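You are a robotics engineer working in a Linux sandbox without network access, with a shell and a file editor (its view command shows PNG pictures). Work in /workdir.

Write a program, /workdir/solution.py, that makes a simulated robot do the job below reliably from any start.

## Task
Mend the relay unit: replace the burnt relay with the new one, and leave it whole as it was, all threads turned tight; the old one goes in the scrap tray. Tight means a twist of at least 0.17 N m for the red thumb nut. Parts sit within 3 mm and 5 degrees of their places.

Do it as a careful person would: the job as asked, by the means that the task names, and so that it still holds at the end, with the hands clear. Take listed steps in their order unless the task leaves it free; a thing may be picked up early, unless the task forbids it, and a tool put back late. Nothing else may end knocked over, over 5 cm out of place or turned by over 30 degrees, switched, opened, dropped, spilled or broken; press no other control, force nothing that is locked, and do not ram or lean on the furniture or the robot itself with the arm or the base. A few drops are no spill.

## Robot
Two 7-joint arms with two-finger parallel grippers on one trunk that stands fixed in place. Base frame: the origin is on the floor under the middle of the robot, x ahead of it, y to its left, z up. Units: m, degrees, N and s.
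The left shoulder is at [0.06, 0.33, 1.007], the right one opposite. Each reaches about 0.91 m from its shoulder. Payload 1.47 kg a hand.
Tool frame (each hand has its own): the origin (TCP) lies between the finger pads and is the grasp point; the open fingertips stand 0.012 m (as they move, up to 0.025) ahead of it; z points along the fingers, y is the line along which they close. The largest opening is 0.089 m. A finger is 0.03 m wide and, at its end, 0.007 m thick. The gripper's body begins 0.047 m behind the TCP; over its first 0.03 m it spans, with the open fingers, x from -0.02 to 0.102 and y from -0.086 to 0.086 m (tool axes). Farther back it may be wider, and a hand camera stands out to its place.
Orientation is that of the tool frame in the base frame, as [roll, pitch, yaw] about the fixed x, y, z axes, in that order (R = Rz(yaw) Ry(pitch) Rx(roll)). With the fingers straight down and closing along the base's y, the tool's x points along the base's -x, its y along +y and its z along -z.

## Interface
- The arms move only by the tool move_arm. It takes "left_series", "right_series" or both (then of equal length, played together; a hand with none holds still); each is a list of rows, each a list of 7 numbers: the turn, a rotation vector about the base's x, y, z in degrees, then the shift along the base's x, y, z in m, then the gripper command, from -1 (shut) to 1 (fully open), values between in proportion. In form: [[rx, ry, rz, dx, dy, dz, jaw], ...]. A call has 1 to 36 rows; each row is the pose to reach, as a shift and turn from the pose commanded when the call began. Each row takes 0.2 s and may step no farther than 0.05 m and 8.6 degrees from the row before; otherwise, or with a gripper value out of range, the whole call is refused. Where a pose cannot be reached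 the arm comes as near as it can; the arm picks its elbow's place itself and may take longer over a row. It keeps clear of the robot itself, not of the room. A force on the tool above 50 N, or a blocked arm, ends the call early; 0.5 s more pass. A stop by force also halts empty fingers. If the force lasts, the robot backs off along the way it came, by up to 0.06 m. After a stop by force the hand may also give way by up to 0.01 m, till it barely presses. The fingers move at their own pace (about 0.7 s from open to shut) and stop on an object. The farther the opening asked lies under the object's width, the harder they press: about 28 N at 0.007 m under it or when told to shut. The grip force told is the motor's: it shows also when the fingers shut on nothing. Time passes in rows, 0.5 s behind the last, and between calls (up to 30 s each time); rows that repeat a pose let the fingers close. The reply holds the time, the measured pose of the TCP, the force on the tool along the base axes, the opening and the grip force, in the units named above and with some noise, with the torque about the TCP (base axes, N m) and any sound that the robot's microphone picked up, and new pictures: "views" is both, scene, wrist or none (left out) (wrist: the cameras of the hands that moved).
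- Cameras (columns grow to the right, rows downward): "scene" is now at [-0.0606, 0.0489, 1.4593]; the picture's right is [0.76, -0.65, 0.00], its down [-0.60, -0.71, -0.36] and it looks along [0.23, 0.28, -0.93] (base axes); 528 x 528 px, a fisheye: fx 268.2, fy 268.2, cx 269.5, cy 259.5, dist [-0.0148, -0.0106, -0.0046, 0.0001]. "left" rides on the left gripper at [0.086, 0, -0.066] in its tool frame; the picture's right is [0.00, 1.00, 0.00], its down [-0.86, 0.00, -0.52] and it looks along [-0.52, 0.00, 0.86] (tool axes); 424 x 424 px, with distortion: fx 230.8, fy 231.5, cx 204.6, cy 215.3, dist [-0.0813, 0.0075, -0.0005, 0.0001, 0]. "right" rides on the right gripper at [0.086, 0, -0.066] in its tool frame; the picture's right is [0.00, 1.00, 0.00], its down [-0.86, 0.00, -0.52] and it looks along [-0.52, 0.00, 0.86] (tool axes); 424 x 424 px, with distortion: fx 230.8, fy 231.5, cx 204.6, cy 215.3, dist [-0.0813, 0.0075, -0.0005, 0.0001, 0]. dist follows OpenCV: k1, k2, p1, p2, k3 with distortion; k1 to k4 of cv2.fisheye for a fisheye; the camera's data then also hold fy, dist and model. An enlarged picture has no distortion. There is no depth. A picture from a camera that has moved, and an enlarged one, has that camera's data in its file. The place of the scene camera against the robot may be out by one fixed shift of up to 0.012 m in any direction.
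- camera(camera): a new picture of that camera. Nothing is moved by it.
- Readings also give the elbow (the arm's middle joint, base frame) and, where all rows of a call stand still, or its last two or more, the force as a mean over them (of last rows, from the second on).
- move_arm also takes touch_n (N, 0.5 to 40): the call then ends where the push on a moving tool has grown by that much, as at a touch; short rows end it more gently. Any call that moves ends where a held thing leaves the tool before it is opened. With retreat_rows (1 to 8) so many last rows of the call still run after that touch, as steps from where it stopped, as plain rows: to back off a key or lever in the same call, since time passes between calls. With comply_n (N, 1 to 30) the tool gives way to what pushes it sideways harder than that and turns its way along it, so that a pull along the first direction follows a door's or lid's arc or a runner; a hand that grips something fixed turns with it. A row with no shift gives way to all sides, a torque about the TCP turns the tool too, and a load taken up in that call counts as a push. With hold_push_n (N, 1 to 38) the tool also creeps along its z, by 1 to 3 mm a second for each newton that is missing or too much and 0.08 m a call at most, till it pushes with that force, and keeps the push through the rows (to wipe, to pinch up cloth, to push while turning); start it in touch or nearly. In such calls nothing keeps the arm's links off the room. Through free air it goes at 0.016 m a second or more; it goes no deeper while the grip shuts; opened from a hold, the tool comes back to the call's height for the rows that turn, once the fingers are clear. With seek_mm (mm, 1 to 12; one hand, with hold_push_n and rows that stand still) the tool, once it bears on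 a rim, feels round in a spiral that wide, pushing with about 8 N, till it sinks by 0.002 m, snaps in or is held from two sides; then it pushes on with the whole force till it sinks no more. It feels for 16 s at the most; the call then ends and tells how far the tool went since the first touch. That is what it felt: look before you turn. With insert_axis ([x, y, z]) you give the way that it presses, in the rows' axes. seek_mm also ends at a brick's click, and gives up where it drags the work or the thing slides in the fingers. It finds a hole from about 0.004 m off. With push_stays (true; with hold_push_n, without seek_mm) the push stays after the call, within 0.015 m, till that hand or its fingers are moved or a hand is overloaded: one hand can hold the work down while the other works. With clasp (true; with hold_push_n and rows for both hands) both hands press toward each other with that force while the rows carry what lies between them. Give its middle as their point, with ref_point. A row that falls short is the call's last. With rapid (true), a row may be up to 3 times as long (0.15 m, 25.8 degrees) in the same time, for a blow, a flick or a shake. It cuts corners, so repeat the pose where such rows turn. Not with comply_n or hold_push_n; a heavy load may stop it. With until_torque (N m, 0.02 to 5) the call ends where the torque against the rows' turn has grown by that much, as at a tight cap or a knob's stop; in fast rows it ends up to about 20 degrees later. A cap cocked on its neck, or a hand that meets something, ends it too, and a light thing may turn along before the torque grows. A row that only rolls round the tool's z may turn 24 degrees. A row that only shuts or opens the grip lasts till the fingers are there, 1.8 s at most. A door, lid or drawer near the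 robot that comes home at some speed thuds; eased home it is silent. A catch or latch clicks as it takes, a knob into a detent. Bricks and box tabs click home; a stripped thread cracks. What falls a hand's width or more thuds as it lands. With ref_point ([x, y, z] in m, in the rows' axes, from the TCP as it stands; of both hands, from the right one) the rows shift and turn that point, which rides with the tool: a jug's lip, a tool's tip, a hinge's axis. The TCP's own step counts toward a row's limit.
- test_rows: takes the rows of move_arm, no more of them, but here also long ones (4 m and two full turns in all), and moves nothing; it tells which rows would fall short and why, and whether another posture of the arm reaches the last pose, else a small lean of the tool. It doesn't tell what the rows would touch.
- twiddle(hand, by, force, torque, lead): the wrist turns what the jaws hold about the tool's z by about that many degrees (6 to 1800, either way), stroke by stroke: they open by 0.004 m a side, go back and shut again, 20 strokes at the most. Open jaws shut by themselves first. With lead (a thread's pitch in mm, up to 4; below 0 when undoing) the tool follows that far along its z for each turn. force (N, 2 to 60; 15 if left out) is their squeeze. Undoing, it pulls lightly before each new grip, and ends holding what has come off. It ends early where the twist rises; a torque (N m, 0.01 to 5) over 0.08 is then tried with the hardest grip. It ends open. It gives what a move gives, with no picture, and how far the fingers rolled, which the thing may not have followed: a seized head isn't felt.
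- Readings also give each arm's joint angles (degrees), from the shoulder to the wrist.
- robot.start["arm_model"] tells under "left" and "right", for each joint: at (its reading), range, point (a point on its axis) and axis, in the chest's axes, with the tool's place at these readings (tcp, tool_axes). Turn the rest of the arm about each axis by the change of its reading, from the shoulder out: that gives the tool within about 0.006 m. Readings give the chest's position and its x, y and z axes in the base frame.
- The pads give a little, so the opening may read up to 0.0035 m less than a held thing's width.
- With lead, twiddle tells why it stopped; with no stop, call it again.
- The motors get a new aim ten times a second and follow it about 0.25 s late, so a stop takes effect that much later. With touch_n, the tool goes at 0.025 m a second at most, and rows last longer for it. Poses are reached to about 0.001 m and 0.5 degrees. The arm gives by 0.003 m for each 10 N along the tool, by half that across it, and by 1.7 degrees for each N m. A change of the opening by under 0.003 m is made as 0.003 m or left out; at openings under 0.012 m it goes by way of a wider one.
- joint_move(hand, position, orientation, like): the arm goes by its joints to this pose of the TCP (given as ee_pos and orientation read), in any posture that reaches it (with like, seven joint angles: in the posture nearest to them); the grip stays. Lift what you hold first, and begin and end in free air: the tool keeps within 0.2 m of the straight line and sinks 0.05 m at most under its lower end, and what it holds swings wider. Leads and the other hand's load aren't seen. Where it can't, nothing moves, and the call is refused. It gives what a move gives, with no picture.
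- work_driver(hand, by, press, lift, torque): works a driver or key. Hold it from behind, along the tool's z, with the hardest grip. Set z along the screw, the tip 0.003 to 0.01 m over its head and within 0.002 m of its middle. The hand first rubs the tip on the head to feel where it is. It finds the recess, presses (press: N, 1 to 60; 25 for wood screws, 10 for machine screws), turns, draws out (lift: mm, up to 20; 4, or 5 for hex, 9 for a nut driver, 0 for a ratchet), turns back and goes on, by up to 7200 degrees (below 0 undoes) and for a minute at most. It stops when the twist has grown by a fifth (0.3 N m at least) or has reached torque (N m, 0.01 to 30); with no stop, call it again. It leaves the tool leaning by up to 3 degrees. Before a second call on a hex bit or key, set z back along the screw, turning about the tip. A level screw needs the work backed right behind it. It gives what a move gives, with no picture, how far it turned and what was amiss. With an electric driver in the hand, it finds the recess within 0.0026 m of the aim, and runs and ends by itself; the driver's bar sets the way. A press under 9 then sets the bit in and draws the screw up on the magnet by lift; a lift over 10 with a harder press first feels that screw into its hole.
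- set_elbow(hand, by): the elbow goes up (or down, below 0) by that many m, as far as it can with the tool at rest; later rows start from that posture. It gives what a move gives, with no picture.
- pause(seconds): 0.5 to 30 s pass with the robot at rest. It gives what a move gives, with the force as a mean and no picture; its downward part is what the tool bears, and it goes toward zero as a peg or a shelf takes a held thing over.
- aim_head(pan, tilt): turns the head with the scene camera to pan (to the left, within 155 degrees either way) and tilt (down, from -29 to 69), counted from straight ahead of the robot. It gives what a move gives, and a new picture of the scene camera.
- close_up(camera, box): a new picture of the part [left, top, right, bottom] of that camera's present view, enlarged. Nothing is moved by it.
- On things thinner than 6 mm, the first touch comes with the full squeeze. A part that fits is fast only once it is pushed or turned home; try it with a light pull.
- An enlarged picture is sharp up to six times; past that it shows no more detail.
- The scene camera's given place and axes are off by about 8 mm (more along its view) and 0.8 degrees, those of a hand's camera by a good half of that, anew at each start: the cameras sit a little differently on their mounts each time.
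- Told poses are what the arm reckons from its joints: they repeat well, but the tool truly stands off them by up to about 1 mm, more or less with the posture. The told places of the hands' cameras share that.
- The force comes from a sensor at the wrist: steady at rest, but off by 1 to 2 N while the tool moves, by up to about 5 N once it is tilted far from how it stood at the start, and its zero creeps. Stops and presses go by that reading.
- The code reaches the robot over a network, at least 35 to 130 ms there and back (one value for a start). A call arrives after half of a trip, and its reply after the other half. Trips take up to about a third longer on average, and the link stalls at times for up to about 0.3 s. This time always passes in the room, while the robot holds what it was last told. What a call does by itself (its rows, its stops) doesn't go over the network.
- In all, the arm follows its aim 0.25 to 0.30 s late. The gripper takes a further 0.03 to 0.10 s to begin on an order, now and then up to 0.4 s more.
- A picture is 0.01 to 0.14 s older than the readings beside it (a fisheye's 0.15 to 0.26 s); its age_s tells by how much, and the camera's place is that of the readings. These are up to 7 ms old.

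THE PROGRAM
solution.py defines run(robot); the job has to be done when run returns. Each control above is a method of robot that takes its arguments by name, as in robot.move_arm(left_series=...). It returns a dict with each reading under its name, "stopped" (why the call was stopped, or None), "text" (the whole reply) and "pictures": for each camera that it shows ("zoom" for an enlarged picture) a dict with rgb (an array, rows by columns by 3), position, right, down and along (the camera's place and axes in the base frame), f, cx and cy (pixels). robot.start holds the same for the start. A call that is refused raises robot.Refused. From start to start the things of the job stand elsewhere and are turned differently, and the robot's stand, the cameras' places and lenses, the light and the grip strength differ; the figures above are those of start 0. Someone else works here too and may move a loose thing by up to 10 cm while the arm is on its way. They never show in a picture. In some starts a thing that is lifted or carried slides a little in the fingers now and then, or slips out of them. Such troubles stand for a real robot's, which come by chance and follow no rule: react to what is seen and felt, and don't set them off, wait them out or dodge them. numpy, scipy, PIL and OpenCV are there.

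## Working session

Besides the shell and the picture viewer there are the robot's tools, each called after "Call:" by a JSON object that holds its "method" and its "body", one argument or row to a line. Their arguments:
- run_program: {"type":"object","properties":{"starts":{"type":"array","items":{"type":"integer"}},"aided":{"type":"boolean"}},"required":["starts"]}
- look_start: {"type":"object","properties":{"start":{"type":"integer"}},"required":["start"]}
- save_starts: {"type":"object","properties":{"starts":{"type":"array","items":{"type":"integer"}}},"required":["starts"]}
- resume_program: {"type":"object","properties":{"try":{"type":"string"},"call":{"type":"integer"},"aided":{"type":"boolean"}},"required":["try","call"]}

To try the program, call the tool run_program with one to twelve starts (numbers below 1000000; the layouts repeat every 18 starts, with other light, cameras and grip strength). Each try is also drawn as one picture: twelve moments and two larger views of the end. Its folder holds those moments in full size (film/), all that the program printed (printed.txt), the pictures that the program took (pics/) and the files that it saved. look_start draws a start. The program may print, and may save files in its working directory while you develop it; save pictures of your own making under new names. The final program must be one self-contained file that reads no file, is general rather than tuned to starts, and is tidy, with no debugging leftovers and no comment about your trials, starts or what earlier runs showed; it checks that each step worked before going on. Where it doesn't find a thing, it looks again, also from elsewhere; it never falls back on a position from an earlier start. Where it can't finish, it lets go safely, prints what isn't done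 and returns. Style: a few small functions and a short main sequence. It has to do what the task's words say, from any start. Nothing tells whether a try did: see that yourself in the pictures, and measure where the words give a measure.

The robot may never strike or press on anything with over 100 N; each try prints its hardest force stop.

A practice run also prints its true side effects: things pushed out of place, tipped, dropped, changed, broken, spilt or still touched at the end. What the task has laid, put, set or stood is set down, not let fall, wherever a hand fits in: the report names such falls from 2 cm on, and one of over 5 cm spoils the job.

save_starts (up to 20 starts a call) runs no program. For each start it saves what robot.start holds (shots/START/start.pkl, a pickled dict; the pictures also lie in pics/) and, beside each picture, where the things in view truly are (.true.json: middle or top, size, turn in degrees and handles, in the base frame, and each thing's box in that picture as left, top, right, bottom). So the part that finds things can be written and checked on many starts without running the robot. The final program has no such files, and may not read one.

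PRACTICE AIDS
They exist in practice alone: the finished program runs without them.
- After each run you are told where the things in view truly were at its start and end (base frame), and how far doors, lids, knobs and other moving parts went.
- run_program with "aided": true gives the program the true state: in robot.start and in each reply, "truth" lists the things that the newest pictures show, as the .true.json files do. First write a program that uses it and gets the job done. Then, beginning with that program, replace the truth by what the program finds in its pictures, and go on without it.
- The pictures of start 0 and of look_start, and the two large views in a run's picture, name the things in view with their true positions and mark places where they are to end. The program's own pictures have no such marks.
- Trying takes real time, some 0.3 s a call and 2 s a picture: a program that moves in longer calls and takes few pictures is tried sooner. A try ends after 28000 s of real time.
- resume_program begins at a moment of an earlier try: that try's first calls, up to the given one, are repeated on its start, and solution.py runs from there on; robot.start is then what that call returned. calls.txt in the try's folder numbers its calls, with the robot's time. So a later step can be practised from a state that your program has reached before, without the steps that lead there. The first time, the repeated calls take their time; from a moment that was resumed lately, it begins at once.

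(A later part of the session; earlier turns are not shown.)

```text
truly, at the start (base frame, m): clear relay cover middle [0.55, 0.1, 0.783], turned -90.0 degrees; relay middle [0.55, 0.142, 0.782], turned -90.0 degrees; relay middle [0.533, -0.056, 0.754], turned 43.0 degrees; relay middle [0.55, 0.058, 0.782], turned -90.0 degrees; red thumb nut middle [0.55, 0.167, 0.814], turned -90.0 degrees; red thumb nut middle [0.55, 0.033, 0.814], turned -90.0 degrees; burnt relay middle [0.55, 0.1, 0.782], turned -90.0 degrees; switcher scrap top [0.39, 0.091, 0.744], turned -15.0 degrees; scrap tray middle [0.39, 0.091, 0.751], turned -15.0 degrees; relay unit leaflet middle [0.788, 0.179, 0.873], turned -84.0 degrees; wing nut middle [0.652, -0.32, 0.784], turned -90.0 degrees; nut middle [0.688, -0.3, 0.778], turned -80.0 degrees; steel parts dish middle [0.67, -0.32, 0.781], turned -90.0 degrees
truly, at the end (base frame, m): clear relay cover middle [0.55, 0.1, 0.783], turned -90.0 degrees; relay middle [0.55, 0.142, 0.782], turned -90.0 degrees; relay middle [0.533, -0.056, 0.754], turned 43.0 degrees; relay middle [0.55, 0.058, 0.782], turned -90.0 degrees; red thumb nut middle [0.55, 0.167, 0.814], turned -90.0 degrees; red thumb nut middle [0.55, 0.033, 0.814], turned -90.0 degrees; burnt relay middle [0.55, 0.1, 0.782], turned -90.0 degrees; switcher scrap top [0.39, 0.091, 0.744], turned -15.0 degrees; scrap tray middle [0.39, 0.091, 0.751], turned -15.0 degrees; wing nut middle [0.652, -0.32, 0.784], turned -90.0 degrees; relay unit leaflet middle [0.788, 0.179, 0.873], turned -84.0 degrees; steel parts dish middle [0.67, -0.32, 0.781], turned -90.0 degrees
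-- right t 1.9 [ 0.  -0.2  0.1] | ee_pos: [0.35, -0.3303, 1.0796] | contact_force: [0.2, 0.1, -0.2] | wrist_torque: [-0.02, 0.05, 0.0] | finger_gap: 0.089 | grasp_force: 0.1 | joint angles: [62.2, -52.9, -36.8, 128.8, -28.7, 96.7, -145.8] | elbow: [-0.009, -0.529, 1.2173]
-- home t 4.6 [90.2  0.2 -0.2] | ee_pos: [0.4397, 0.2002, 1.0802] | contact_force: [-0.4, -0.3, 0.1] | wrist_torque: [0.04, -0.05, 0.0] | finger_gap: 0.089 | grasp_force: 0.0 | joint angles: [20.6, -15.2, -1.5, 114.2, -0.3, 80.8, -70.7] | elbow: [0.036, 0.34, 1.3041]
-- look t 7.7 [-0.1 -0.1 -0. ] | ee_pos: [0.4704, 0.1798, 1.0898] | contact_force: [-0.2, -0.2, 0.2] | wrist_torque: [0.03, -0.02, 0.0] | finger_gap: 0.089 | grasp_force: 0.0 | joint angles: [28.6, -8.1, -7.7, 105.6, -1.2, 82.4, -159.0] | elbow: [0.0721, 0.3311, 1.3041]
-- cal t 11.3 [-0.1  0.   0.1] | ee_pos: [0.5502, 0.1006, 0.8798] | contact_force: [0.0, 0.0, 0.5] | wrist_torque: [0.01, 0.02, -0.01] | finger_gap: 0.089 | grasp_force: 0.2 | joint angles: [28.6, 18.7, -3.8, 107.7, 1.4, 53.7, -156.0] | elbow: [0.188, 0.2639, 1.2681]
-- cal t 14.5 [65.2  0.1  0.2] | ee_pos: [0.5497, 0.0993, 0.8795] | contact_force: [-0.1, 0.0, 0.5] | wrist_torque: [0.0, -0.02, 0.0] | finger_gap: 0.089 | grasp_force: 0.0 | joint angles: [34.9, 19.1, -10.7, 107.5, 4.5, 53.9, -92.7] | elbow: [0.1842, 0.2548, 1.2671]
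-- cal t 17.4 [129.9  -0.1  -0. ] | ee_pos: [0.5503, 0.1009, 0.8798] | contact_force: [0.0, 0.0, 0.1] | wrist_torque: [0.0, -0.01, 0.0] | finger_gap: 0.089 | grasp_force: 0.1 | joint angles: [44.2, 20.0, -21.2, 107.5, 8.7, 54.2, -31.0] | elbow: [0.178, 0.2419, 1.2659]
-- touch t 23.7 [89.6  0.3  0.1] | ee_pos: [0.5505, 0.1, 0.8313] | contact_force: [-0.3, 0.0, 0.9] | wrist_torque: [0.02, -0.03, 0.01] | finger_gap: 0.0 | grasp_force: 21.8 | joint angles: [36.9, 23.6, -13.0, 110.1, 7.5, 47.1, -70.5] | elbow: [0.1979, 0.2411, 1.2551] | stopped in row 11 (left hand): the force on the tool changed by as much as was asked; the commanded pose now lies on the row's line, as far along as the tool got
-- relay t 28.0 [20.2  0.  -0.3] | ee_pos: [0.5032, -0.0562, 0.9004] | contact_force: [0.0, 0.0, 0.2] | wrist_torque: [0.0, 0.0, 0.0] | finger_gap: 0.089 | grasp_force: 0.0 | joint angles: [38.5, 25.8, 3.0, 93.7, -1.3, 60.3, -118.0] | elbow: [0.195, 0.219, 1.2481]

start 6: the program ran to its end; ended at 34 s after 26 calls; force stops 0; side effects: none; picture: runs/007_start6/film.png
truly, at the start (base frame, m): clear relay cover middle [0.6, 0.1, 0.783], turned -90.0 degrees; relay middle [0.6, 0.142, 0.782], turned -90.0 degrees; relay middle [0.518, 0.058, 0.754], turned 141.0 degrees; relay middle [0.6, 0.058, 0.782], turned -90.0 degrees; red thumb nut middle [0.6, 0.167, 0.814], turned -90.0 degrees; red thumb nut middle [0.6, 0.033, 0.814], turned -90.0 degrees; burnt relay middle [0.6, 0.1, 0.782], turned -90.0 degrees; switcher scrap top [0.621, 0.341, 0.744], turned -111.0 degrees; scrap tray middle [0.621, 0.341, 0.751], turned -111.0 degrees; wing nut middle [0.702, -0.32, 0.784], turned -90.0 degrees; steel parts dish middle [0.72, -0.32, 0.781], turned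 -90.0 degrees
truly, at the end (base frame, m): clear relay cover middle [0.6, 0.1, 0.783], turned -90.0 degrees; relay middle [0.6, 0.142, 0.782], turned -90.0 degrees; relay middle [0.518, 0.058, 0.754], turned 141.0 degrees; relay middle [0.6, 0.058, 0.782], turned -90.0 degrees; red thumb nut middle [0.6, 0.167, 0.814], turned -90.0 degrees; red thumb nut middle [0.6, 0.033, 0.814], turned -90.0 degrees; burnt relay middle [0.6, 0.1, 0.782], turned -90.0 degrees; switcher scrap top [0.621, 0.341, 0.744], turned -111.0 degrees; scrap tray middle [0.621, 0.341, 0.751], turned -111.0 degrees; relay unit leaflet middle [0.891, 0.136, 0.873], turned -110.0 degrees
-- right t 2.4 [0.  0.  0.1] | ee_pos: [0.3497, -0.3304, 1.0802] | contact_force: [0.0, -0.1, -0.1] | wrist_torque: [0.01, 0.01, 0.0] | finger_gap: 0.0888 | grasp_force: 0.1 | joint angles: [20.7, -38.3, -14.1, 130.5, -8.6, 87.0, -170.0] | elbow: [-0.068, -0.3919, 1.268]
-- home t 7.7 [89.9 -0.1 -0.1] | ee_pos: [0.4399, 0.2001, 1.0799] | contact_force: [-0.3, 0.1, 0.0] | wrist_torque: [-0.02, -0.03, 0.0] | finger_gap: 0.0888 | grasp_force: 0.1 | joint angles: [17.7, -15.1, 1.1, 114.1, 0.2, 80.9, -71.4] | elbow: [0.0349, 0.3373, 1.3039]
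-- look t 10.8 [ 0.1 -0.1  0.1] | ee_pos: [0.4702, 0.1799, 1.0897] | contact_force: [-0.1, -0.1, 0.2] | wrist_torque: [0.01, -0.01, 0.0] | finger_gap: 0.0888 | grasp_force: 0.1 | joint angles: [25.6, -8.1, -4.9, 105.5, -0.9, 82.5, -159.1] | elbow: [0.0722, 0.329, 1.3039]
-- cal t 14.1 [-0.2 -0.2 -0.1] | ee_pos: [0.6, 0.0994, 0.8798] | contact_force: [0.2, 0.2, 0.5] | wrist_torque: [-0.02, 0.02, 0.0] | finger_gap: 0.0888 | grasp_force: 0.0 | joint angles: [27.3, 27.0, -5.0, 95.4, 2.7, 57.4, -158.8] | elbow: [0.222, 0.2519, 1.2439]
-- cal t 17.1 [65.2  0.  -0.1] | ee_pos: [0.5999, 0.0999, 0.8803] | contact_force: [-0.1, 0.1, 0.0] | wrist_torque: [-0.02, -0.03, 0.0] | finger_gap: 0.0888 | grasp_force: 0.1 | joint angles: [34.6, 27.6, -13.8, 95.3, 7.4, 58.0, -96.4] | elbow: [0.2159, 0.238, 1.2429]
-- cal t 19.8 [130.1   0.1   0.3] | ee_pos: [0.6008, 0.1005, 0.8796] | contact_force: [-0.4, 0.1, 0.2] | wrist_torque: [-0.02, -0.05, -0.01] | finger_gap: 0.0888 | grasp_force: 0.0 | joint angles: [43.2, 29.4, -24.7, 94.8, 14.2, 59.0, -35.9] | elbow: [0.21, 0.219, 1.2388]
-- touch t 25.4 [90.  0.  0.] | ee_pos: [0.6007, 0.1003, 0.8329] | contact_force: [-0.4, 0.3, 0.7] | wrist_torque: [-0.06, -0.03, 0.01] | finger_gap: 0.0 | grasp_force: 22.2 | joint angles: [37.9, 32.0, -17.6, 97.5, 11.7, 52.3, -74.4] | elbow: [0.226, 0.2211, 1.229] | stopped in row 10 (left hand): the force on the tool changed by as much as was asked; the commanded pose now lies on the row's line, as far along as the tool got
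-- relay t 29.4 [20.1 -0.2  0.3] | ee_pos: [0.4875, 0.058, 0.8994] | contact_force: [0.0, 0.4, 0.0] | wrist_torque: [-0.05, 0.01, 0.01] | finger_gap: 0.0888 | grasp_force: 0.1 | joint angles: [37.3, 11.2, -5.0, 114.7, 0.8, 54.2, -128.0] | elbow: [0.1491, 0.2678, 1.2841]

start 7: the program ran to its end; ended at 35 s after 26 calls; force stops 0; side effects: none; picture: runs/007_start7/film.png
truly, at the start (base frame, m): clear relay cover middle [0.7, 0.1, 0.783], turned -90.0 degrees; relay middle [0.7, 0.142, 0.782], turned -90.0 degrees; relay middle [0.606, 0.004, 0.754], turned 118.0 degrees; relay middle [0.7, 0.058, 0.782], turned -90.0 degrees; red thumb nut middle [0.7, 0.167, 0.814], turned -90.0 degrees; red thumb nut middle [0.7, 0.033, 0.814], turned -90.0 degrees; burnt relay middle [0.7, 0.1, 0.782], turned -90.0 degrees; switcher scrap top [0.637, 0.284, 0.744], turned 76.0 degrees; scrap tray middle [0.637, 0.284, 0.751], turned 76.0 degrees
truly, at the end (base frame, m): clear relay cover middle [0.7, 0.1, 0.783], turned -90.0 degrees; relay middle [0.7, 0.142, 0.782], turned -90.0 degrees; relay middle [0.606, 0.004, 0.754], turned 118.0 degrees; relay middle [0.7, 0.058, 0.782], turned -90.0 degrees; red thumb nut middle [0.7, 0.167, 0.814], turned -90.0 degrees; red thumb nut middle [0.7, 0.033, 0.814], turned -90.0 degrees; burnt relay middle [0.7, 0.1, 0.782], turned -90.0 degrees; switcher scrap top [0.637, 0.284, 0.744], turned 76.0 degrees; scrap tray middle [0.637, 0.284, 0.751], turned 76.0 degrees; relay unit leaflet middle [1.0, 0.149, 0.873], turned -77.0 degrees
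-- right t 2.8 [-0.1  0.  -0. ] | ee_pos: [0.3501, -0.3297, 1.0801] | contact_force: [0.4, 0.0, 0.2] | wrist_torque: [-0.02, 0.06, 0.01] | finger_gap: 0.0889 | grasp_force: 0.1 | joint angles: [32.3, -40.5, -21.5, 130.1, -13.8, 88.4, -163.9] | elbow: [-0.059, -0.428, 1.2621]
-- home t 5.5 [90.   0.1  0.2] | ee_pos: [0.4402, 0.1995, 1.0799] | contact_force: [-0.2, 0.0, 0.2] | wrist_torque: [-0.01, -0.01, 0.01] | finger_gap: 0.0889 | grasp_force: 0.1 | joint angles: [18.7, -14.7, 0.1, 113.7, 0.2, 81.1, -71.2] | elbow: [0.037, 0.3369, 1.3039]
-- look t 8.5 [ 0.1 -0.2 -0.2] | ee_pos: [0.4697, 0.1806, 1.0895] | contact_force: [0.0, 0.4, 0.2] | wrist_torque: [-0.07, 0.0, 0.0] | finger_gap: 0.0889 | grasp_force: 0.0 | joint angles: [26.5, -8.4, -6.0, 105.9, -0.7, 82.2, -159.2] | elbow: [0.0699, 0.3311, 1.3039]
-- cal t 13.1 [ 0.1  0.2 -0.1] | ee_pos: [0.6998, 0.0998, 0.8786] | contact_force: [0.0, 0.0, -0.2] | wrist_torque: [0.0, 0.0, 0.0] | finger_gap: 0.0889 | grasp_force: 0.0 | joint angles: [22.8, 48.9, -5.6, 59.7, 4.5, 71.7, -162.2] | elbow: [0.297, 0.2361, 1.1601]
-- cal t 16.9 [64.8  0.2  0.2] | ee_pos: [0.7005, 0.1, 0.88] | contact_force: [-0.1, 0.2, 0.0] | wrist_torque: [-0.04, -0.01, 0.01] | finger_gap: 0.0889 | grasp_force: 0.0 | joint angles: [29.1, 50.3, -17.4, 58.5, 14.1, 73.2, -101.6] | elbow: [0.2932, 0.2182, 1.1549]
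-- cal t 19.8 [129.9  -0.4   0.1] | ee_pos: [0.7005, 0.1007, 0.8803] | contact_force: [-0.2, 0.1, 0.2] | wrist_torque: [-0.02, -0.03, 0.02] | finger_gap: 0.0889 | grasp_force: 0.1 | joint angles: [33.5, 51.8, -26.1, 58.1, 20.9, 74.6, -39.3] | elbow: [0.2891, 0.2062, 1.151]
-- touch t 25.6 [89.9 -0.1 -0.1] | ee_pos: [0.7003, 0.0991, 0.832] | contact_force: [0.2, 0.2, 0.3] | wrist_torque: [-0.03, 0.03, 0.01] | finger_gap: 0.0 | grasp_force: 22.2 | joint angles: [31.3, 52.6, -19.8, 63.2, 17.0, 66.7, -78.0] | elbow: [0.2939, 0.2089, 1.1459] | stopped in row 10 (left hand): the force on the tool changed by as much as was asked; the commanded pose now lies on the row's line, as far along as the tool got
-- relay t 29.5 [20.1 -0.4  0.2] | ee_pos: [0.5752, 0.0036, 0.8996] | contact_force: [-0.2, 0.1, 0.2] | wrist_torque: [-0.01, -0.01, 0.0] | finger_gap: 0.0885 | grasp_force: 0.0 | joint angles: [38.8, 30.6, -8.1, 86.7, 4.1, 62.9, -130.0] | elbow: [0.2162, 0.2141, 1.233]

start 8: the program ran to its end; ended at 35 s after 26 calls; force stops 0; side effects: none; picture: runs/007_start8/film.png
truly, at the start (base frame, m): clear relay cover middle [0.6, 0.1, 0.783], turned -90.0 degrees; relay middle [0.6, 0.142, 0.782], turned -90.0 degrees; relay middle [0.754, -0.109, 0.754], turned -71.0 degrees; relay middle [0.6, 0.058, 0.782], turned -90.0 degrees; red thumb nut middle [0.6, 0.167, 0.814], turned -90.0 degrees; red thumb nut middle [0.6, 0.033, 0.814], turned -90.0 degrees; burnt relay middle [0.6, 0.1, 0.782], turned -90.0 degrees; switcher scrap top [0.578, 0.278, 0.744], turned -115.0 degrees; scrap tray middle [0.578, 0.278, 0.751], turned -115.0 degrees
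truly, at the end (base frame, m): clear relay cover middle [0.6, 0.1, 0.783], turned -90.0 degrees; relay middle [0.6, 0.142, 0.782], turned -90.0 degrees; relay middle [0.754, -0.109, 0.754], turned -71.0 degrees; relay middle [0.6, 0.058, 0.782], turned -90.0 degrees; red thumb nut middle [0.6, 0.167, 0.814], turned -90.0 degrees; red thumb nut middle [0.6, 0.033, 0.814], turned -90.0 degrees; burnt relay middle [0.6, 0.1, 0.782], turned -90.0 degrees; switcher scrap top [0.578, 0.278, 0.744], turned -115.0 degrees; scrap tray middle [0.578, 0.278, 0.751], turned -115.0 degrees; relay unit leaflet middle [0.835, 0.23, 0.873], turned -85.0 degrees
-- right t 2.0 [0.1 0.  0.1] | ee_pos: [0.3501, -0.3302, 1.0799] | contact_force: [0.0, 0.2, -0.1] | wrist_torque: [-0.03, 0.01, 0.0] | finger_gap: 0.0887 | grasp_force: 0.1 | joint angles: [26.1, -39.3, -17.7, 130.4, -11.0, 87.5, -167.4] | elbow: [-0.0649, -0.4089, 1.2658]
-- home t 4.6 [90.3  0.3  0.1] | ee_pos: [0.4401, 0.1998, 1.0802] | contact_force: [0.1, -0.1, 0.4] | wrist_torque: [0.0, -0.01, 0.01] | finger_gap: 0.0887 | grasp_force: 0.1 | joint angles: [16.4, -14.9, 2.0, 113.8, 0.8, 81.0, -71.5] | elbow: [0.036, 0.3351, 1.3041]
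-- look t 7.7 [-0.6 -0.2 -0. ] | ee_pos: [0.4699, 0.1802, 1.0895] | contact_force: [0.0, 0.0, -0.1] | wrist_torque: [0.0, -0.01, 0.01] | finger_gap: 0.0887 | grasp_force: 0.1 | joint angles: [24.6, -8.3, -4.1, 105.8, -0.7, 82.2, -159.9] | elbow: [0.07, 0.3291, 1.3041]
-- cal t 11.8 [ 0.   0.1 -0.3] | ee_pos: [0.6004, 0.0999, 0.8799] | contact_force: [0.3, 0.2, 0.1] | wrist_torque: [-0.03, 0.04, 0.01] | finger_gap: 0.0887 | grasp_force: 0.1 | joint angles: [26.5, 27.1, -4.3, 95.2, 2.6, 57.7, -158.6] | elbow: [0.223, 0.2532, 1.244]
-- cal t 15.0 [65.3  0.1  0.1] | ee_pos: [0.5991, 0.0995, 0.8801] | contact_force: [0.3, 0.0, 0.0] | wrist_torque: [-0.01, 0.06, 0.01] | finger_gap: 0.0887 | grasp_force: 0.0 | joint angles: [35.9, 27.8, -15.4, 95.1, 8.5, 58.3, -97.0] | elbow: [0.215, 0.2349, 1.2419]
-- cal t 18.1 [129.9   0.2   0.2] | ee_pos: [0.6012, 0.0997, 0.8807] | contact_force: [0.1, -0.2, 0.1] | wrist_torque: [0.02, 0.01, 0.0] | finger_gap: 0.0887 | grasp_force: 0.1 | joint angles: [44.8, 29.7, -26.6, 94.7, 15.3, 59.1, -36.8] | elbow: [0.2079, 0.2159, 1.2381]
-- touch t 25.0 [90.1  0.1 -0.1] | ee_pos: [0.5994, 0.1004, 0.831] | contact_force: [0.1, 0.0, 0.4] | wrist_torque: [0.01, 0.03, 0.0] | finger_gap: 0.0 | grasp_force: 21.9 | joint angles: [37.5, 31.8, -17.1, 98.1, 11.5, 51.7, -74.2] | elbow: [0.2262, 0.222, 1.2298] | stopped in row 11 (left hand): the force on the tool changed by as much as was asked; the commanded pose now lies on the row's line, as far along as the tool got
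-- relay t 29.2 [19.8  0.  -0. ] | ee_pos: [0.6111, -0.0344, 0.8995] | contact_force: [0.3, 0.0, 0.1] | wrist_torque: [-0.01, 0.03, 0.01] | finger_gap: 0.0883 | grasp_force: 0.0 | joint angles: [35.1, 42.2, -2.7, 67.4, 1.9, 70.3, -127.6] | elbow: [0.254, 0.1962, 1.1891]

start 9: the program ran to its end; ended at 38 s after 28 calls; force stops 0; side effects: none; picture: runs/007_start9/film.png
truly, at the start (base frame, m): clear relay cover middle [0.65, 0.1, 0.783], turned -90.0 degrees; relay middle [0.65, 0.142, 0.782], turned -90.0 degrees; relay middle [0.696, -0.029, 0.754], turned -169.0 degrees; relay middle [0.65, 0.058, 0.782], turned -90.0 degrees; red thumb nut middle [0.65, 0.167, 0.814], turned -90.0 degrees; red thumb nut middle [0.65, 0.033, 0.814], turned -90.0 degrees; burnt relay middle [0.65, 0.1, 0.782], turned -90.0 degrees; switcher scrap top [0.658, 0.286, 0.744], turned -165.0 degrees; scrap tray middle [0.658, 0.286, 0.751], turned -165.0 degrees; wing nut middle [0.752, -0.32, 0.784], turned -90.0 degrees
truly, at the end (base frame, m): clear relay cover middle [0.65, 0.1, 0.783], turned -90.0 degrees; relay middle [0.65, 0.142, 0.782], turned -90.0 degrees; relay middle [0.696, -0.029, 0.754], turned -169.0 degrees; relay middle [0.65, 0.058, 0.782], turned -90.0 degrees; red thumb nut middle [0.65, 0.167, 0.814], turned -90.0 degrees; red thumb nut middle [0.65, 0.033, 0.814], turned -90.0 degrees; burnt relay middle [0.65, 0.1, 0.782], turned -90.0 degrees; switcher scrap top [0.658, 0.286, 0.744], turned -165.0 degrees; scrap tray middle [0.658, 0.286, 0.751], turned -165.0 degrees; relay unit leaflet middle [0.907, 0.098, 0.873], turned -85.0 degrees
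.01, 0.0] | finger_gap: 0.0888 | grasp_force: 0.0 | joint angles: [62.7, -53.2, -36.9, 128.8, -29.0, 96.9, -145.4] | elbow: [-0.008, -0.5309, 1.2161]
-- home t 3.6 [329.    3.6 -34.2] | ee_pos: [0.4157, 0.3434, 1.0509] | contact_force: [0.1, 0.8, -1.0] | wrist_torque: [-0.17, 0.04, 0.05] | finger_gap: 0.0888 | grasp_force: 0.1 | joint angles: [65.3, 36.7, -104.8, 104.2, 41.1, 121.2, 106.6] | elbow: [0.175, 0.2019, 1.25] | the left wrist leant on something, up to 15 N | stops so far: 1 | stopped (left hand): the arm was blocked; the commanded pose is now the measured one
-- look t 14.5 [ 0.1  0.  -0.1] | ee_pos: [0.4703, 0.18, 1.0907] | contact_force: [-0.6, 0.4, -0.4] | wrist_torque: [-0.05, -0.06, 0.01] | finger_gap: 0.0888 | grasp_force: 0.0 | joint angles: [151.0, 11.5, -136.3, 105.2, 8.1, 83.2, -166.8] | elbow: [0.0591, 0.2881, 1.3018] | stops so far: 1
-- cal t 17.8 [-0.   0.1  0.2] | ee_pos: [0.6498, 0.1003, 0.8801] | contact_force: [0.4, -0.2, 0.2] | wrist_torque: [0.02, 0.04, -0.01] | finger_gap: 0.0888 | grasp_force: 0.1 | joint angles: [167.1, -48.7, -127.6, 78.0, -38.9, 72.1, -138.2] | elbow: [0.3041, 0.3429, 1.1761] | stops so far: 1
-- cal t 20.7 [64.8 -0.2  0.1] | ee_pos: [0.6499, 0.0999, 0.8794] | contact_force: [0.0, -0.1, 0.0] | wrist_torque: [0.01, -0.01, -0.01] | finger_gap: 0.0888 | grasp_force: 0.1 | joint angles: [168.3, -47.5, -130.0, 78.3, -36.9, 71.0, -74.2] | elbow: [0.3021, 0.3391, 1.18] | stops so far: 1
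-- cal t 23.4 [130.2  -0.2  -0.1] | ee_pos: [0.6494, 0.0996, 0.8804] | contact_force: [-0.1, 0.1, 0.0] | wrist_torque: [-0.01, -0.01, 0.0] | finger_gap: 0.0888 | grasp_force: 0.1 | joint angles: [168.1, -47.6, -129.6, 78.3, -37.2, 71.2, -8.7] | elbow: [0.302, 0.3399, 1.1801] | stops so far: 1
-- touch t 29.0 [89.9  0.1  0.3] | ee_pos: [0.6503, 0.0999, 0.8318] | contact_force: [-0.1, 0.1, 0.5] | wrist_torque: [0.01, 0.02, 0.01] | finger_gap: 0.0 | grasp_force: 21.8 | joint angles: [165.2, -54.6, -125.1, 80.0, -45.4, 69.0, -45.3] | elbow: [0.3189, 0.3541, 1.152] | stops so far: 1 | stopped in row 11 (left hand): the force on the tool changed by as much as was asked; the commanded pose now lies on the row's line, as far along as the tool got
-- relay t 32.5 [20.2  0.2 -0.1] | ee_pos: [0.6286, -0.0062, 0.9] | contact_force: [-0.1, 0.0, 0.0] | wrist_torque: [-0.02, -0.02, -0.01] | finger_gap: 0.0888 | grasp_force: 0.0 | joint angles: [175.3, -66.2, -103.3, 63.3, -62.8, 89.5, -104.1] | elbow: [0.336, 0.3009, 1.1139] | stops so far: 1

start 10: the program ran to its end; ended at 34 s after 26 calls; force stops 0; side effects: none; picture: runs/007_start10/film.png
truly, at the start (base frame, m): clear relay cover middle [0.55, 0.1, 0.783], turned -90.0 degrees; relay middle [0.55, 0.142, 0.782], turned -90.0 degrees; relay middle [0.467, -0.082, 0.754], turned 146.0 degrees; relay middle [0.55, 0.058, 0.782], turned -90.0 degrees; red thumb nut middle [0.55, 0.167, 0.814], turned -90.0 degrees; red thumb nut middle [0.55, 0.033, 0.814], turned -90.0 degrees; burnt relay middle [0.55, 0.1, 0.782], turned -90.0 degrees; switcher scrap top [0.519, 0.304, 0.744], turned -1.0 degrees; scrap tray middle [0.519, 0.304, 0.751], turned -1.0 degrees; nut middle [0.688, -0.3,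 0.778], turned -80.0 degrees; steel parts dish middle [0.67, -0.32, 0.781], turned -90.0 degrees; relay unit leaflet middle [0.747, 0.115, 0.873], turned -107.0 degrees
truly, at the end (base frame, m): clear relay cover middle [0.55, 0.1, 0.783], turned -90.0 degrees; relay middle [0.55, 0.142, 0.782], turned -90.0 degrees; relay middle [0.467, -0.082, 0.754], turned 146.0 degrees; relay middle [0.55, 0.058, 0.782], turned -90.0 degrees; red thumb nut middle [0.55, 0.167, 0.814], turned -90.0 degrees; red thumb nut middle [0.55, 0.033, 0.814], turned -90.0 degrees; burnt relay middle [0.55, 0.1, 0.782], turned -90.0 degrees; switcher scrap top [0.519, 0.304, 0.744], turned -1.0 degrees; scrap tray middle [0.519, 0.304, 0.751], turned -1.0 degrees; relay unit leaflet middle [0.747, 0.115, 0.873], turned -107.0 degrees; wing nut middle [0.652, -0.32, 0.784], turned -90.0 degrees; steel parts dish middle [0.67, -0.32, 0.781], turned -90.0 degrees
-- right t 1.9 [ 0.  -0.1  0.1] | ee_pos: [0.3497, -0.3304, 1.0798] | contact_force: [-0.1, -0.1, 0.2] | wrist_torque: [0.02, -0.01, 0.0] | finger_gap: 0.0888 | grasp_force: 0.2 | joint angles: [30.7, -40.3, -20.6, 130.4, -13.1, 88.0, -164.8] | elbow: [-0.0609, -0.4239, 1.2619]
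-- home t 7.2 [90.1  0.1 -0.2] | ee_pos: [0.4402, 0.2002, 1.0805] | contact_force: [0.1, 0.2, 0.2] | wrist_torque: [-0.04, 0.02, -0.01] | finger_gap: 0.0888 | grasp_force: 0.1 | joint angles: [17.3, -15.1, 1.3, 114.0, 0.4, 80.9, -71.4] | elbow: [0.0351, 0.3367, 1.3038]
-- look t 10.2 [-0.3  0.1  0.2] | ee_pos: [0.4704, 0.1794, 1.0895] | contact_force: [-0.2, 0.2, 0.3] | wrist_torque: [-0.03, -0.03, 0.0] | finger_gap: 0.0888 | grasp_force: 0.1 | joint angles: [25.5, -7.9, -4.8, 105.4, -0.8, 82.6, -159.5] | elbow: [0.0721, 0.3292, 1.304]
-- cal t 13.5 [-0.2 -0.1 -0.2] | ee_pos: [0.5509, 0.1005, 0.8797] | contact_force: [0.4, 0.0, 0.2] | wrist_torque: [-0.01, 0.03, 0.0] | finger_gap: 0.0888 | grasp_force: 0.1 | joint angles: [25.9, 18.7, -1.0, 107.8, 0.6, 53.3, -155.6] | elbow: [0.1899, 0.2681, 1.268]
-- cal t 16.3 [65.1  0.2 -0.1] | ee_pos: [0.5492, 0.0992, 0.8803] | contact_force: [0.2, 0.3, 0.0] | wrist_torque: [-0.05, 0.03, -0.01] | finger_gap: 0.0888 | grasp_force: 0.0 | joint angles: [35.1, 18.8, -10.9, 107.9, 4.5, 53.6, -92.8] | elbow: [0.183, 0.2561, 1.2681]
-- cal t 19.1 [129.9  -0.2  -0.1] | ee_pos: [0.5497, 0.1003, 0.88] | contact_force: [0.0, 0.0, 0.2] | wrist_torque: [0.0, -0.01, 0.0] | finger_gap: 0.0888 | grasp_force: 0.1 | joint angles: [44.4, 20.0, -21.3, 107.5, 8.6, 54.3, -30.9] | elbow: [0.178, 0.241, 1.2659]
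-- touch t 24.8 [90.2 -0.1  0.3] | ee_pos: [0.5501, 0.0996, 0.8313] | contact_force: [0.4, 0.1, 0.5] | wrist_torque: [-0.03, 0.03, 0.0] | finger_gap: 0.0 | grasp_force: 22.2 | joint angles: [37.3, 23.8, -13.2, 109.7, 7.3, 47.6, -69.7] | elbow: [0.1991, 0.24, 1.2541] | stopped in row 11 (left hand): the force on the tool changed by as much as was asked; the commanded pose now lies on the row's line, as far along as the tool got
-- relay t 28.7 [19.9 -0.4  0.1] | ee_pos: [0.4371, -0.0822, 0.8993] | contact_force: [0.7, 0.0, 0.0] | wrist_torque: [0.0, 0.08, 0.0] | finger_gap: 0.0888 | grasp_force: 0.1 | joint angles: [44.0, 20.5, 4.2, 101.8, -2.2, 57.8, -111.0] | elbow: [0.1661, 0.2221, 1.263]

start 11: the program ran to its end; ended at 37 s after 26 calls; force stops 0; side effects: none; picture: runs/007_start11/film.png
truly, at the start (base frame, m): clear relay cover middle [0.65, 0.2, 0.783], turned -90.0 degrees; relay middle [0.65, 0.242, 0.782], turned -90.0 degrees; relay middle [0.739, 0.189, 0.754], turned -160.0 degrees; relay middle [0.65, 0.158, 0.782], turned -90.0 degrees; red thumb nut middle [0.65, 0.267, 0.814], turned -90.0 degrees; red thumb nut middle [0.65, 0.133, 0.814], turned -90.0 degrees; burnt relay middle [0.65, 0.2, 0.782], turned -90.0 degrees; switcher scrap top [0.608, 0.428, 0.744], turned -87.0 degrees; scrap tray middle [0.608, 0.428, 0.751], turned -87.0 degrees; wing nut middle [0.752, -0.22, 0.784], turned -90.0 degrees; steel parts dish middle [0.77, -0.22, 0.781], turned -90.0 degrees; nut middle [0.788, -0.2, 0.778], turned -80.0 degrees
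truly, at the end (base frame, m): clear relay cover middle [0.65, 0.2, 0.783], turned -90.0 degrees; relay middle [0.65, 0.242, 0.782], turned -90.0 degrees; relay middle [0.739, 0.189, 0.754], turned -160.0 degrees; relay middle [0.65, 0.158, 0.782], turned -90.0 degrees; red thumb nut middle [0.65, 0.267, 0.814], turned -90.0 degrees; red thumb nut middle [0.65, 0.133, 0.814], turned -90.0 degrees; burnt relay middle [0.65, 0.2, 0.782], turned -90.0 degrees; switcher scrap top [0.608, 0.428, 0.744], turned -87.0 degrees; scrap tray middle [0.608, 0.428, 0.751], turned -87.0 degrees; relay unit leaflet middle [0.916, 0.209, 0.873], turned -100.0 degrees
-- right t 2.5 [-0.1  0.   0.1] | ee_pos: [0.3492, -0.3307, 1.0796] | contact_force: [0.2, 0.2, 0.1] | wrist_torque: [-0.02, 0.03, -0.01] | finger_gap: 0.0888 | grasp_force: 0.0 | joint angles: [19.7, -38.3, -13.6, 130.7, -8.2, 86.8, -170.5] | elbow: [-0.0689, -0.389, 1.2689]
-- home t 7.8 [89.9  0.1  0.1] | ee_pos: [0.4403, 0.1997, 1.0804] | contact_force: [0.3, 0.2, 0.4] | wrist_torque: [-0.03, 0.06, -0.01] | finger_gap: 0.0888 | grasp_force: 0.0 | joint angles: [15.7, -14.8, 2.7, 113.7, 0.8, 81.2, -71.9] | elbow: [0.036, 0.3339, 1.3041]
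-- look t 10.8 [-0.1  0.1 -0.2] | ee_pos: [0.4695, 0.1804, 1.0891] | contact_force: [0.3, 0.5, -0.1] | wrist_torque: [-0.07, 0.04, 0.0] | finger_gap: 0.0888 | grasp_force: 0.1 | joint angles: [23.8, -8.2, -3.5, 105.7, -0.3, 82.5, -159.7] | elbow: [0.0711, 0.329, 1.3038]
-- cal t 14.6 [ 0.1 -0.1  0.1] | ee_pos: [0.6501, 0.2004, 0.8798] | contact_force: [0.1, 0.2, -0.3] | wrist_torque: [-0.04, 0.03, 0.0] | finger_gap: 0.0888 | grasp_force: 0.0 | joint angles: [20.3, 30.7, -9.8, 90.0, 5.7, 59.7, -170.9] | elbow: [0.245, 0.271, 1.2329]
-- cal t 17.6 [65.1  0.  -0.2] | ee_pos: [0.6497, 0.1996, 0.8805] | contact_force: [0.1, -0.1, 0.4] | wrist_torque: [0.0, 0.03, 0.0] | finger_gap: 0.0888 | grasp_force: 0.1 | joint angles: [29.2, 31.9, -21.1, 89.9, 12.6, 60.3, -110.1] | elbow: [0.2409, 0.251, 1.23]
-- cal t 20.4 [129.9   0.1   0.1] | ee_pos: [0.6506, 0.1997, 0.88] | contact_force: [0.4, 0.3, 0.3] | wrist_torque: [-0.04, 0.06, 0.0] | finger_gap: 0.0888 | grasp_force: 0.1 | joint angles: [37.4, 34.6, -32.2, 89.2, 20.1, 62.1, -49.8] | elbow: [0.2381, 0.229, 1.2231]
-- touch t 26.7 [90.1 -0.1  0. ] | ee_pos: [0.65, 0.1995, 0.8316] | contact_force: [0.5, 0.2, 0.5] | wrist_torque: [-0.03, 0.05, 0.0] | finger_gap: 0.0 | grasp_force: 22.2 | joint angles: [31.8, 36.5, -24.0, 92.2, 17.1, 55.0, -87.9] | elbow: [0.2519, 0.2362, 1.2141] | stopped in row 12 (left hand): the force on the tool changed by as much as was asked; the commanded pose now lies on the row's line, as far along as the tool got
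-- relay t 30.7 [20.1  0.1  0.2] | ee_pos: [0.7058, 0.1904, 0.9001] | contact_force: [0.0, 0.5, 0.3] | wrist_torque: [-0.08, -0.01, -0.01] | finger_gap: 0.0888 | grasp_force: 0.0 | joint angles: [19.3, 43.0, -11.4, 66.8, 8.0, 71.1, -151.7] | elbow: [0.287, 0.2611, 1.1862]

start 13: the program ran to its end; ended at 33 s after 26 calls; force stops 0; side effects: none; picture: runs/007_start13/film.png
truly, at the start (base frame, m): clear relay cover middle [0.6, 0.1, 0.783], turned -90.0 degrees; relay middle [0.6, 0.142, 0.782], turned -90.0 degrees; relay middle [0.493, 0.087, 0.754], turned -148.0 degrees; relay middle [0.6, 0.058, 0.782], turned -90.0 degrees; red thumb nut middle [0.6, 0.167, 0.814], turned -90.0 degrees; red thumb nut middle [0.6, 0.033, 0.814], turned -90.0 degrees; burnt relay middle [0.6, 0.1, 0.782], turned -90.0 degrees; switcher scrap top [0.604, 0.275, 0.744], turned -4.0 degrees; scrap tray middle [0.604, 0.275, 0.751], turned -4.0 degrees
truly, at the end (base frame, m): clear relay cover middle [0.6, 0.1, 0.783], turned -90.0 degrees; relay middle [0.6, 0.142, 0.782], turned -90.0 degrees; relay middle [0.493, 0.087, 0.754], turned -148.0 degrees; relay middle [0.6, 0.058, 0.782], turned -90.0 degrees; red thumb nut middle [0.6, 0.167, 0.814], turned -90.0 degrees; red thumb nut middle [0.6, 0.033, 0.814], turned -90.0 degrees; burnt relay middle [0.6, 0.1, 0.782], turned -90.0 degrees; switcher scrap top [0.604, 0.275, 0.744], turned -4.0 degrees; scrap tray middle [0.604, 0.275, 0.751], turned -4.0 degrees; relay unit leaflet middle [0.851, 0.21, 0.873], turned -80.0 degrees
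-- right t 2.2 [-0.2  0.1  0.1] | ee_pos: [0.3493, -0.3306, 1.0798] | contact_force: [0.1, 0.3, 0.1] | wrist_torque: [-0.05, 0.02, 0.0] | finger_gap: 0.0888 | grasp_force: 0.1 | joint angles: [35.8, -41.5, -23.7, 130.1, -15.4, 89.1, -162.0] | elbow: [-0.056, -0.4401, 1.2579]
-- home t 4.8 [90.3 -0.1  0.1] | ee_pos: [0.4402, 0.2001, 1.0802] | contact_force: [0.0, -0.2, -0.1] | wrist_torque: [0.04, 0.0, 0.0] | finger_gap: 0.0888 | grasp_force: 0.1 | joint angles: [16.8, -14.8, 1.8, 113.7, 0.4, 81.3, -71.2] | elbow: [0.037, 0.3349, 1.3039]
-- look t 7.9 [-0.5  0.2 -0.2] | ee_pos: [0.4696, 0.1803, 1.0901] | contact_force: [0.0, 0.0, 0.0] | wrist_torque: [0.01, 0.0, -0.01] | finger_gap: 0.0888 | grasp_force: 0.0 | joint angles: [24.9, -8.1, -4.5, 105.5, -0.4, 82.7, -160.0] | elbow: [0.071, 0.3289, 1.3039]
-- cal t 11.4 [-0.2 -0.1 -0.1] | ee_pos: [0.5997, 0.1001, 0.8793] | contact_force: [-0.2, -0.2, -0.2] | wrist_torque: [0.04, -0.04, 0.0] | finger_gap: 0.0888 | grasp_force: 0.1 | joint angles: [26.8, 27.0, -4.5, 95.5, 2.5, 57.5, -158.8] | elbow: [0.2221, 0.253, 1.2438]
-- cal t 14.6 [65.2  0.  -0.1] | ee_pos: [0.5999, 0.1, 0.8806] | contact_force: [0.3, -0.1, 0.0] | wrist_torque: [0.01, 0.05, -0.01] | finger_gap: 0.0888 | grasp_force: 0.0 | joint angles: [36.0, 27.7, -15.6, 95.3, 8.5, 58.0, -97.1] | elbow: [0.215, 0.2351, 1.2429]
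-- cal t 17.6 [130.   -0.2  -0. ] | ee_pos: [0.5998, 0.0998, 0.8807] | contact_force: [-0.3, -0.1, 0.2] | wrist_torque: [0.0, -0.05, 0.0] | finger_gap: 0.0888 | grasp_force: 0.1 | joint angles: [44.8, 29.6, -26.3, 94.6, 14.7, 59.4, -36.1] | elbow: [0.2078, 0.2159, 1.238]
-- touch t 23.9 [89.8  0.3 -0. ] | ee_pos: [0.5998, 0.1, 0.8314] | contact_force: [0.0, 0.0, 0.5] | wrist_torque: [0.03, -0.03, -0.01] | finger_gap: 0.0 | grasp_force: 21.9 | joint angles: [37.1, 31.8, -16.6, 97.9, 11.5, 51.8, -74.5] | elbow: [0.226, 0.2232, 1.2289] | stopped in row 12 (left hand): the force on the tool changed by as much as was asked; the commanded pose now lies on the row's line, as far along as the tool got
-- relay t 27.9 [19.8 -0.1  0.3] | ee_pos: [0.4626, 0.0878, 0.8994] | contact_force: [0.1, 0.0, 0.1] | wrist_torque: [0.01, 0.0, -0.01] | finger_gap: 0.0888 | grasp_force: 0.1 | joint angles: [36.9, 4.7, -5.8, 123.0, 0.3, 52.5, -129.3] | elbow: [0.1239, 0.2891, 1.295]

start 17: the program ran to its end; ended at 34 s after 26 calls; force stops 0; side effects: none; picture: runs/007_start17/film.png
truly, at the start (base frame, m): clear relay cover middle [0.55, 0.1, 0.783], turned -90.0 degrees; relay middle [0.55, 0.142, 0.782], turned -90.0 degrees; relay middle [0.55, -0.132, 0.754], turned -173.0 degrees; relay middle [0.55, 0.058, 0.782], turned -90.0 degrees; red thumb nut middle [0.55, 0.167, 0.814], turned -90.0 degrees; red thumb nut middle [0.55, 0.033, 0.814], turned -90.0 degrees; burnt relay middle [0.55, 0.1, 0.782], turned -90.0 degrees; switcher scrap top [0.553, 0.326, 0.744], turned -114.0 degrees; scrap tray middle [0.553, 0.326, 0.751], turned -114.0 degrees; relay unit leaflet middle [0.83, 0.217, 0.873], turned -102.0 degrees
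truly, at the end (base frame, m): clear relay cover middle [0.55, 0.1, 0.783], turned -90.0 degrees; relay middle [0.55, 0.142, 0.782], turned -90.0 degrees; relay middle [0.55, -0.132, 0.754], turned -173.0 degrees; relay middle [0.55, 0.058, 0.782], turned -90.0 degrees; red thumb nut middle [0.55, 0.167, 0.814], turned -90.0 degrees; red thumb nut middle [0.55, 0.033, 0.814], turned -90.0 degrees; burnt relay middle [0.55, 0.1, 0.782], turned -90.0 degrees; switcher scrap top [0.553, 0.326, 0.744], turned -114.0 degrees; scrap tray middle [0.553, 0.326, 0.751], turned -114.0 degrees; relay unit leaflet middle [0.83, 0.217, 0.873], turned -102.0 degrees; wing nut middle [0.652, -0.32, 0.784], turned -90.0 degrees; steel parts dish middle [0.67, -0.32, 0.781], turned -90.0 degrees
truly, parts that move: top left desk drawer slides from 0 (shut) to 330 (open) mm: 0 at the start, 0 to 0 on the way, 0 at the end
-- right t 2.6 [0. 0. 0.] | ee_pos: [0.3496, -0.3293, 1.0801] | contact_force: [0.3, 0.2, -0.2] | wrist_torque: [-0.03, 0.04, 0.02] | finger_gap: 0.0888 | grasp_force: 0.0 | joint angles: [34.3, -41.0, -22.7, 130.1, -14.7, 88.7, -162.8] | elbow: [-0.0569, -0.4342, 1.2599]
-- home t 5.3 [89.9  0.   0.1] | ee_pos: [0.44, 0.1998, 1.0799] | contact_force: [-0.3, -0.1, 0.0] | wrist_torque: [0.03, -0.03, 0.0] | finger_gap: 0.0888 | grasp_force: 0.1 | joint angles: [16.7, -14.8, 1.9, 113.8, 0.5, 81.2, -71.6] | elbow: [0.0359, 0.3351, 1.3041]
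-- look t 8.4 [ 0.   0.1 -0.1] | ee_pos: [0.4696, 0.1804, 1.0904] | contact_force: [0.1, 0.0, 0.0] | wrist_torque: [0.0, 0.03, 0.0] | finger_gap: 0.0888 | grasp_force: 0.2 | joint angles: [24.6, -8.1, -4.2, 105.4, -0.5, 82.7, -159.5] | elbow: [0.0712, 0.3291, 1.3039]
-- cal t 12.3 [0.2 0.1 0.1] | ee_pos: [0.5504, 0.0999, 0.8787] | contact_force: [0.0, 0.1, 0.0] | wrist_torque: [-0.01, 0.01, 0.0] | finger_gap: 0.0888 | grasp_force: 0.1 | joint angles: [28.6, 18.9, -3.8, 107.6, 1.5, 53.6, -155.7] | elbow: [0.1892, 0.2639, 1.2671]
-- cal t 15.4 [64.8  0.   0. ] | ee_pos: [0.5495, 0.1002, 0.8805] | contact_force: [0.1, 0.0, 0.0] | wrist_torque: [0.0, 0.02, 0.0] | finger_gap: 0.0888 | grasp_force: 0.1 | joint angles: [34.9, 18.8, -10.8, 107.8, 4.3, 53.7, -93.0] | elbow: [0.1829, 0.256, 1.2681]
-- cal t 18.3 [130.    0.    0.2] | ee_pos: [0.55, 0.0999, 0.8802] | contact_force: [0.1, 0.1, 0.1] | wrist_torque: [-0.01, 0.01, 0.01] | finger_gap: 0.0888 | grasp_force: 0.2 | joint angles: [43.8, 19.9, -20.7, 107.5, 8.7, 54.2, -30.9] | elbow: [0.178, 0.242, 1.266]
-- touch t 24.4 [89.7  0.1 -0. ] | ee_pos: [0.5499, 0.1001, 0.8312] | contact_force: [-0.1, 0.0, 0.6] | wrist_torque: [0.04, 0.03, 0.01] | finger_gap: 0.0 | grasp_force: 21.4 | joint angles: [36.7, 23.5, -12.6, 110.3, 7.0, 46.9, -69.9] | elbow: [0.1981, 0.2411, 1.2552] | stopped in row 12 (left hand): the force on the tool changed by as much as was asked; the commanded pose now lies on the row's line, as far along as the tool got
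-- relay t 28.4 [20.2  0.   0.2] | ee_pos: [0.5202, -0.1323, 0.8996] | contact_force: [0.3, 0.0, 0.2] | wrist_torque: [-0.01, 0.04, 0.01] | finger_gap: 0.0888 | grasp_force: 0.1 | joint angles: [43.1, 40.4, 3.2, 70.5, -2.3, 69.4, -113.4] | elbow: [0.2259, 0.1709, 1.1959]
```

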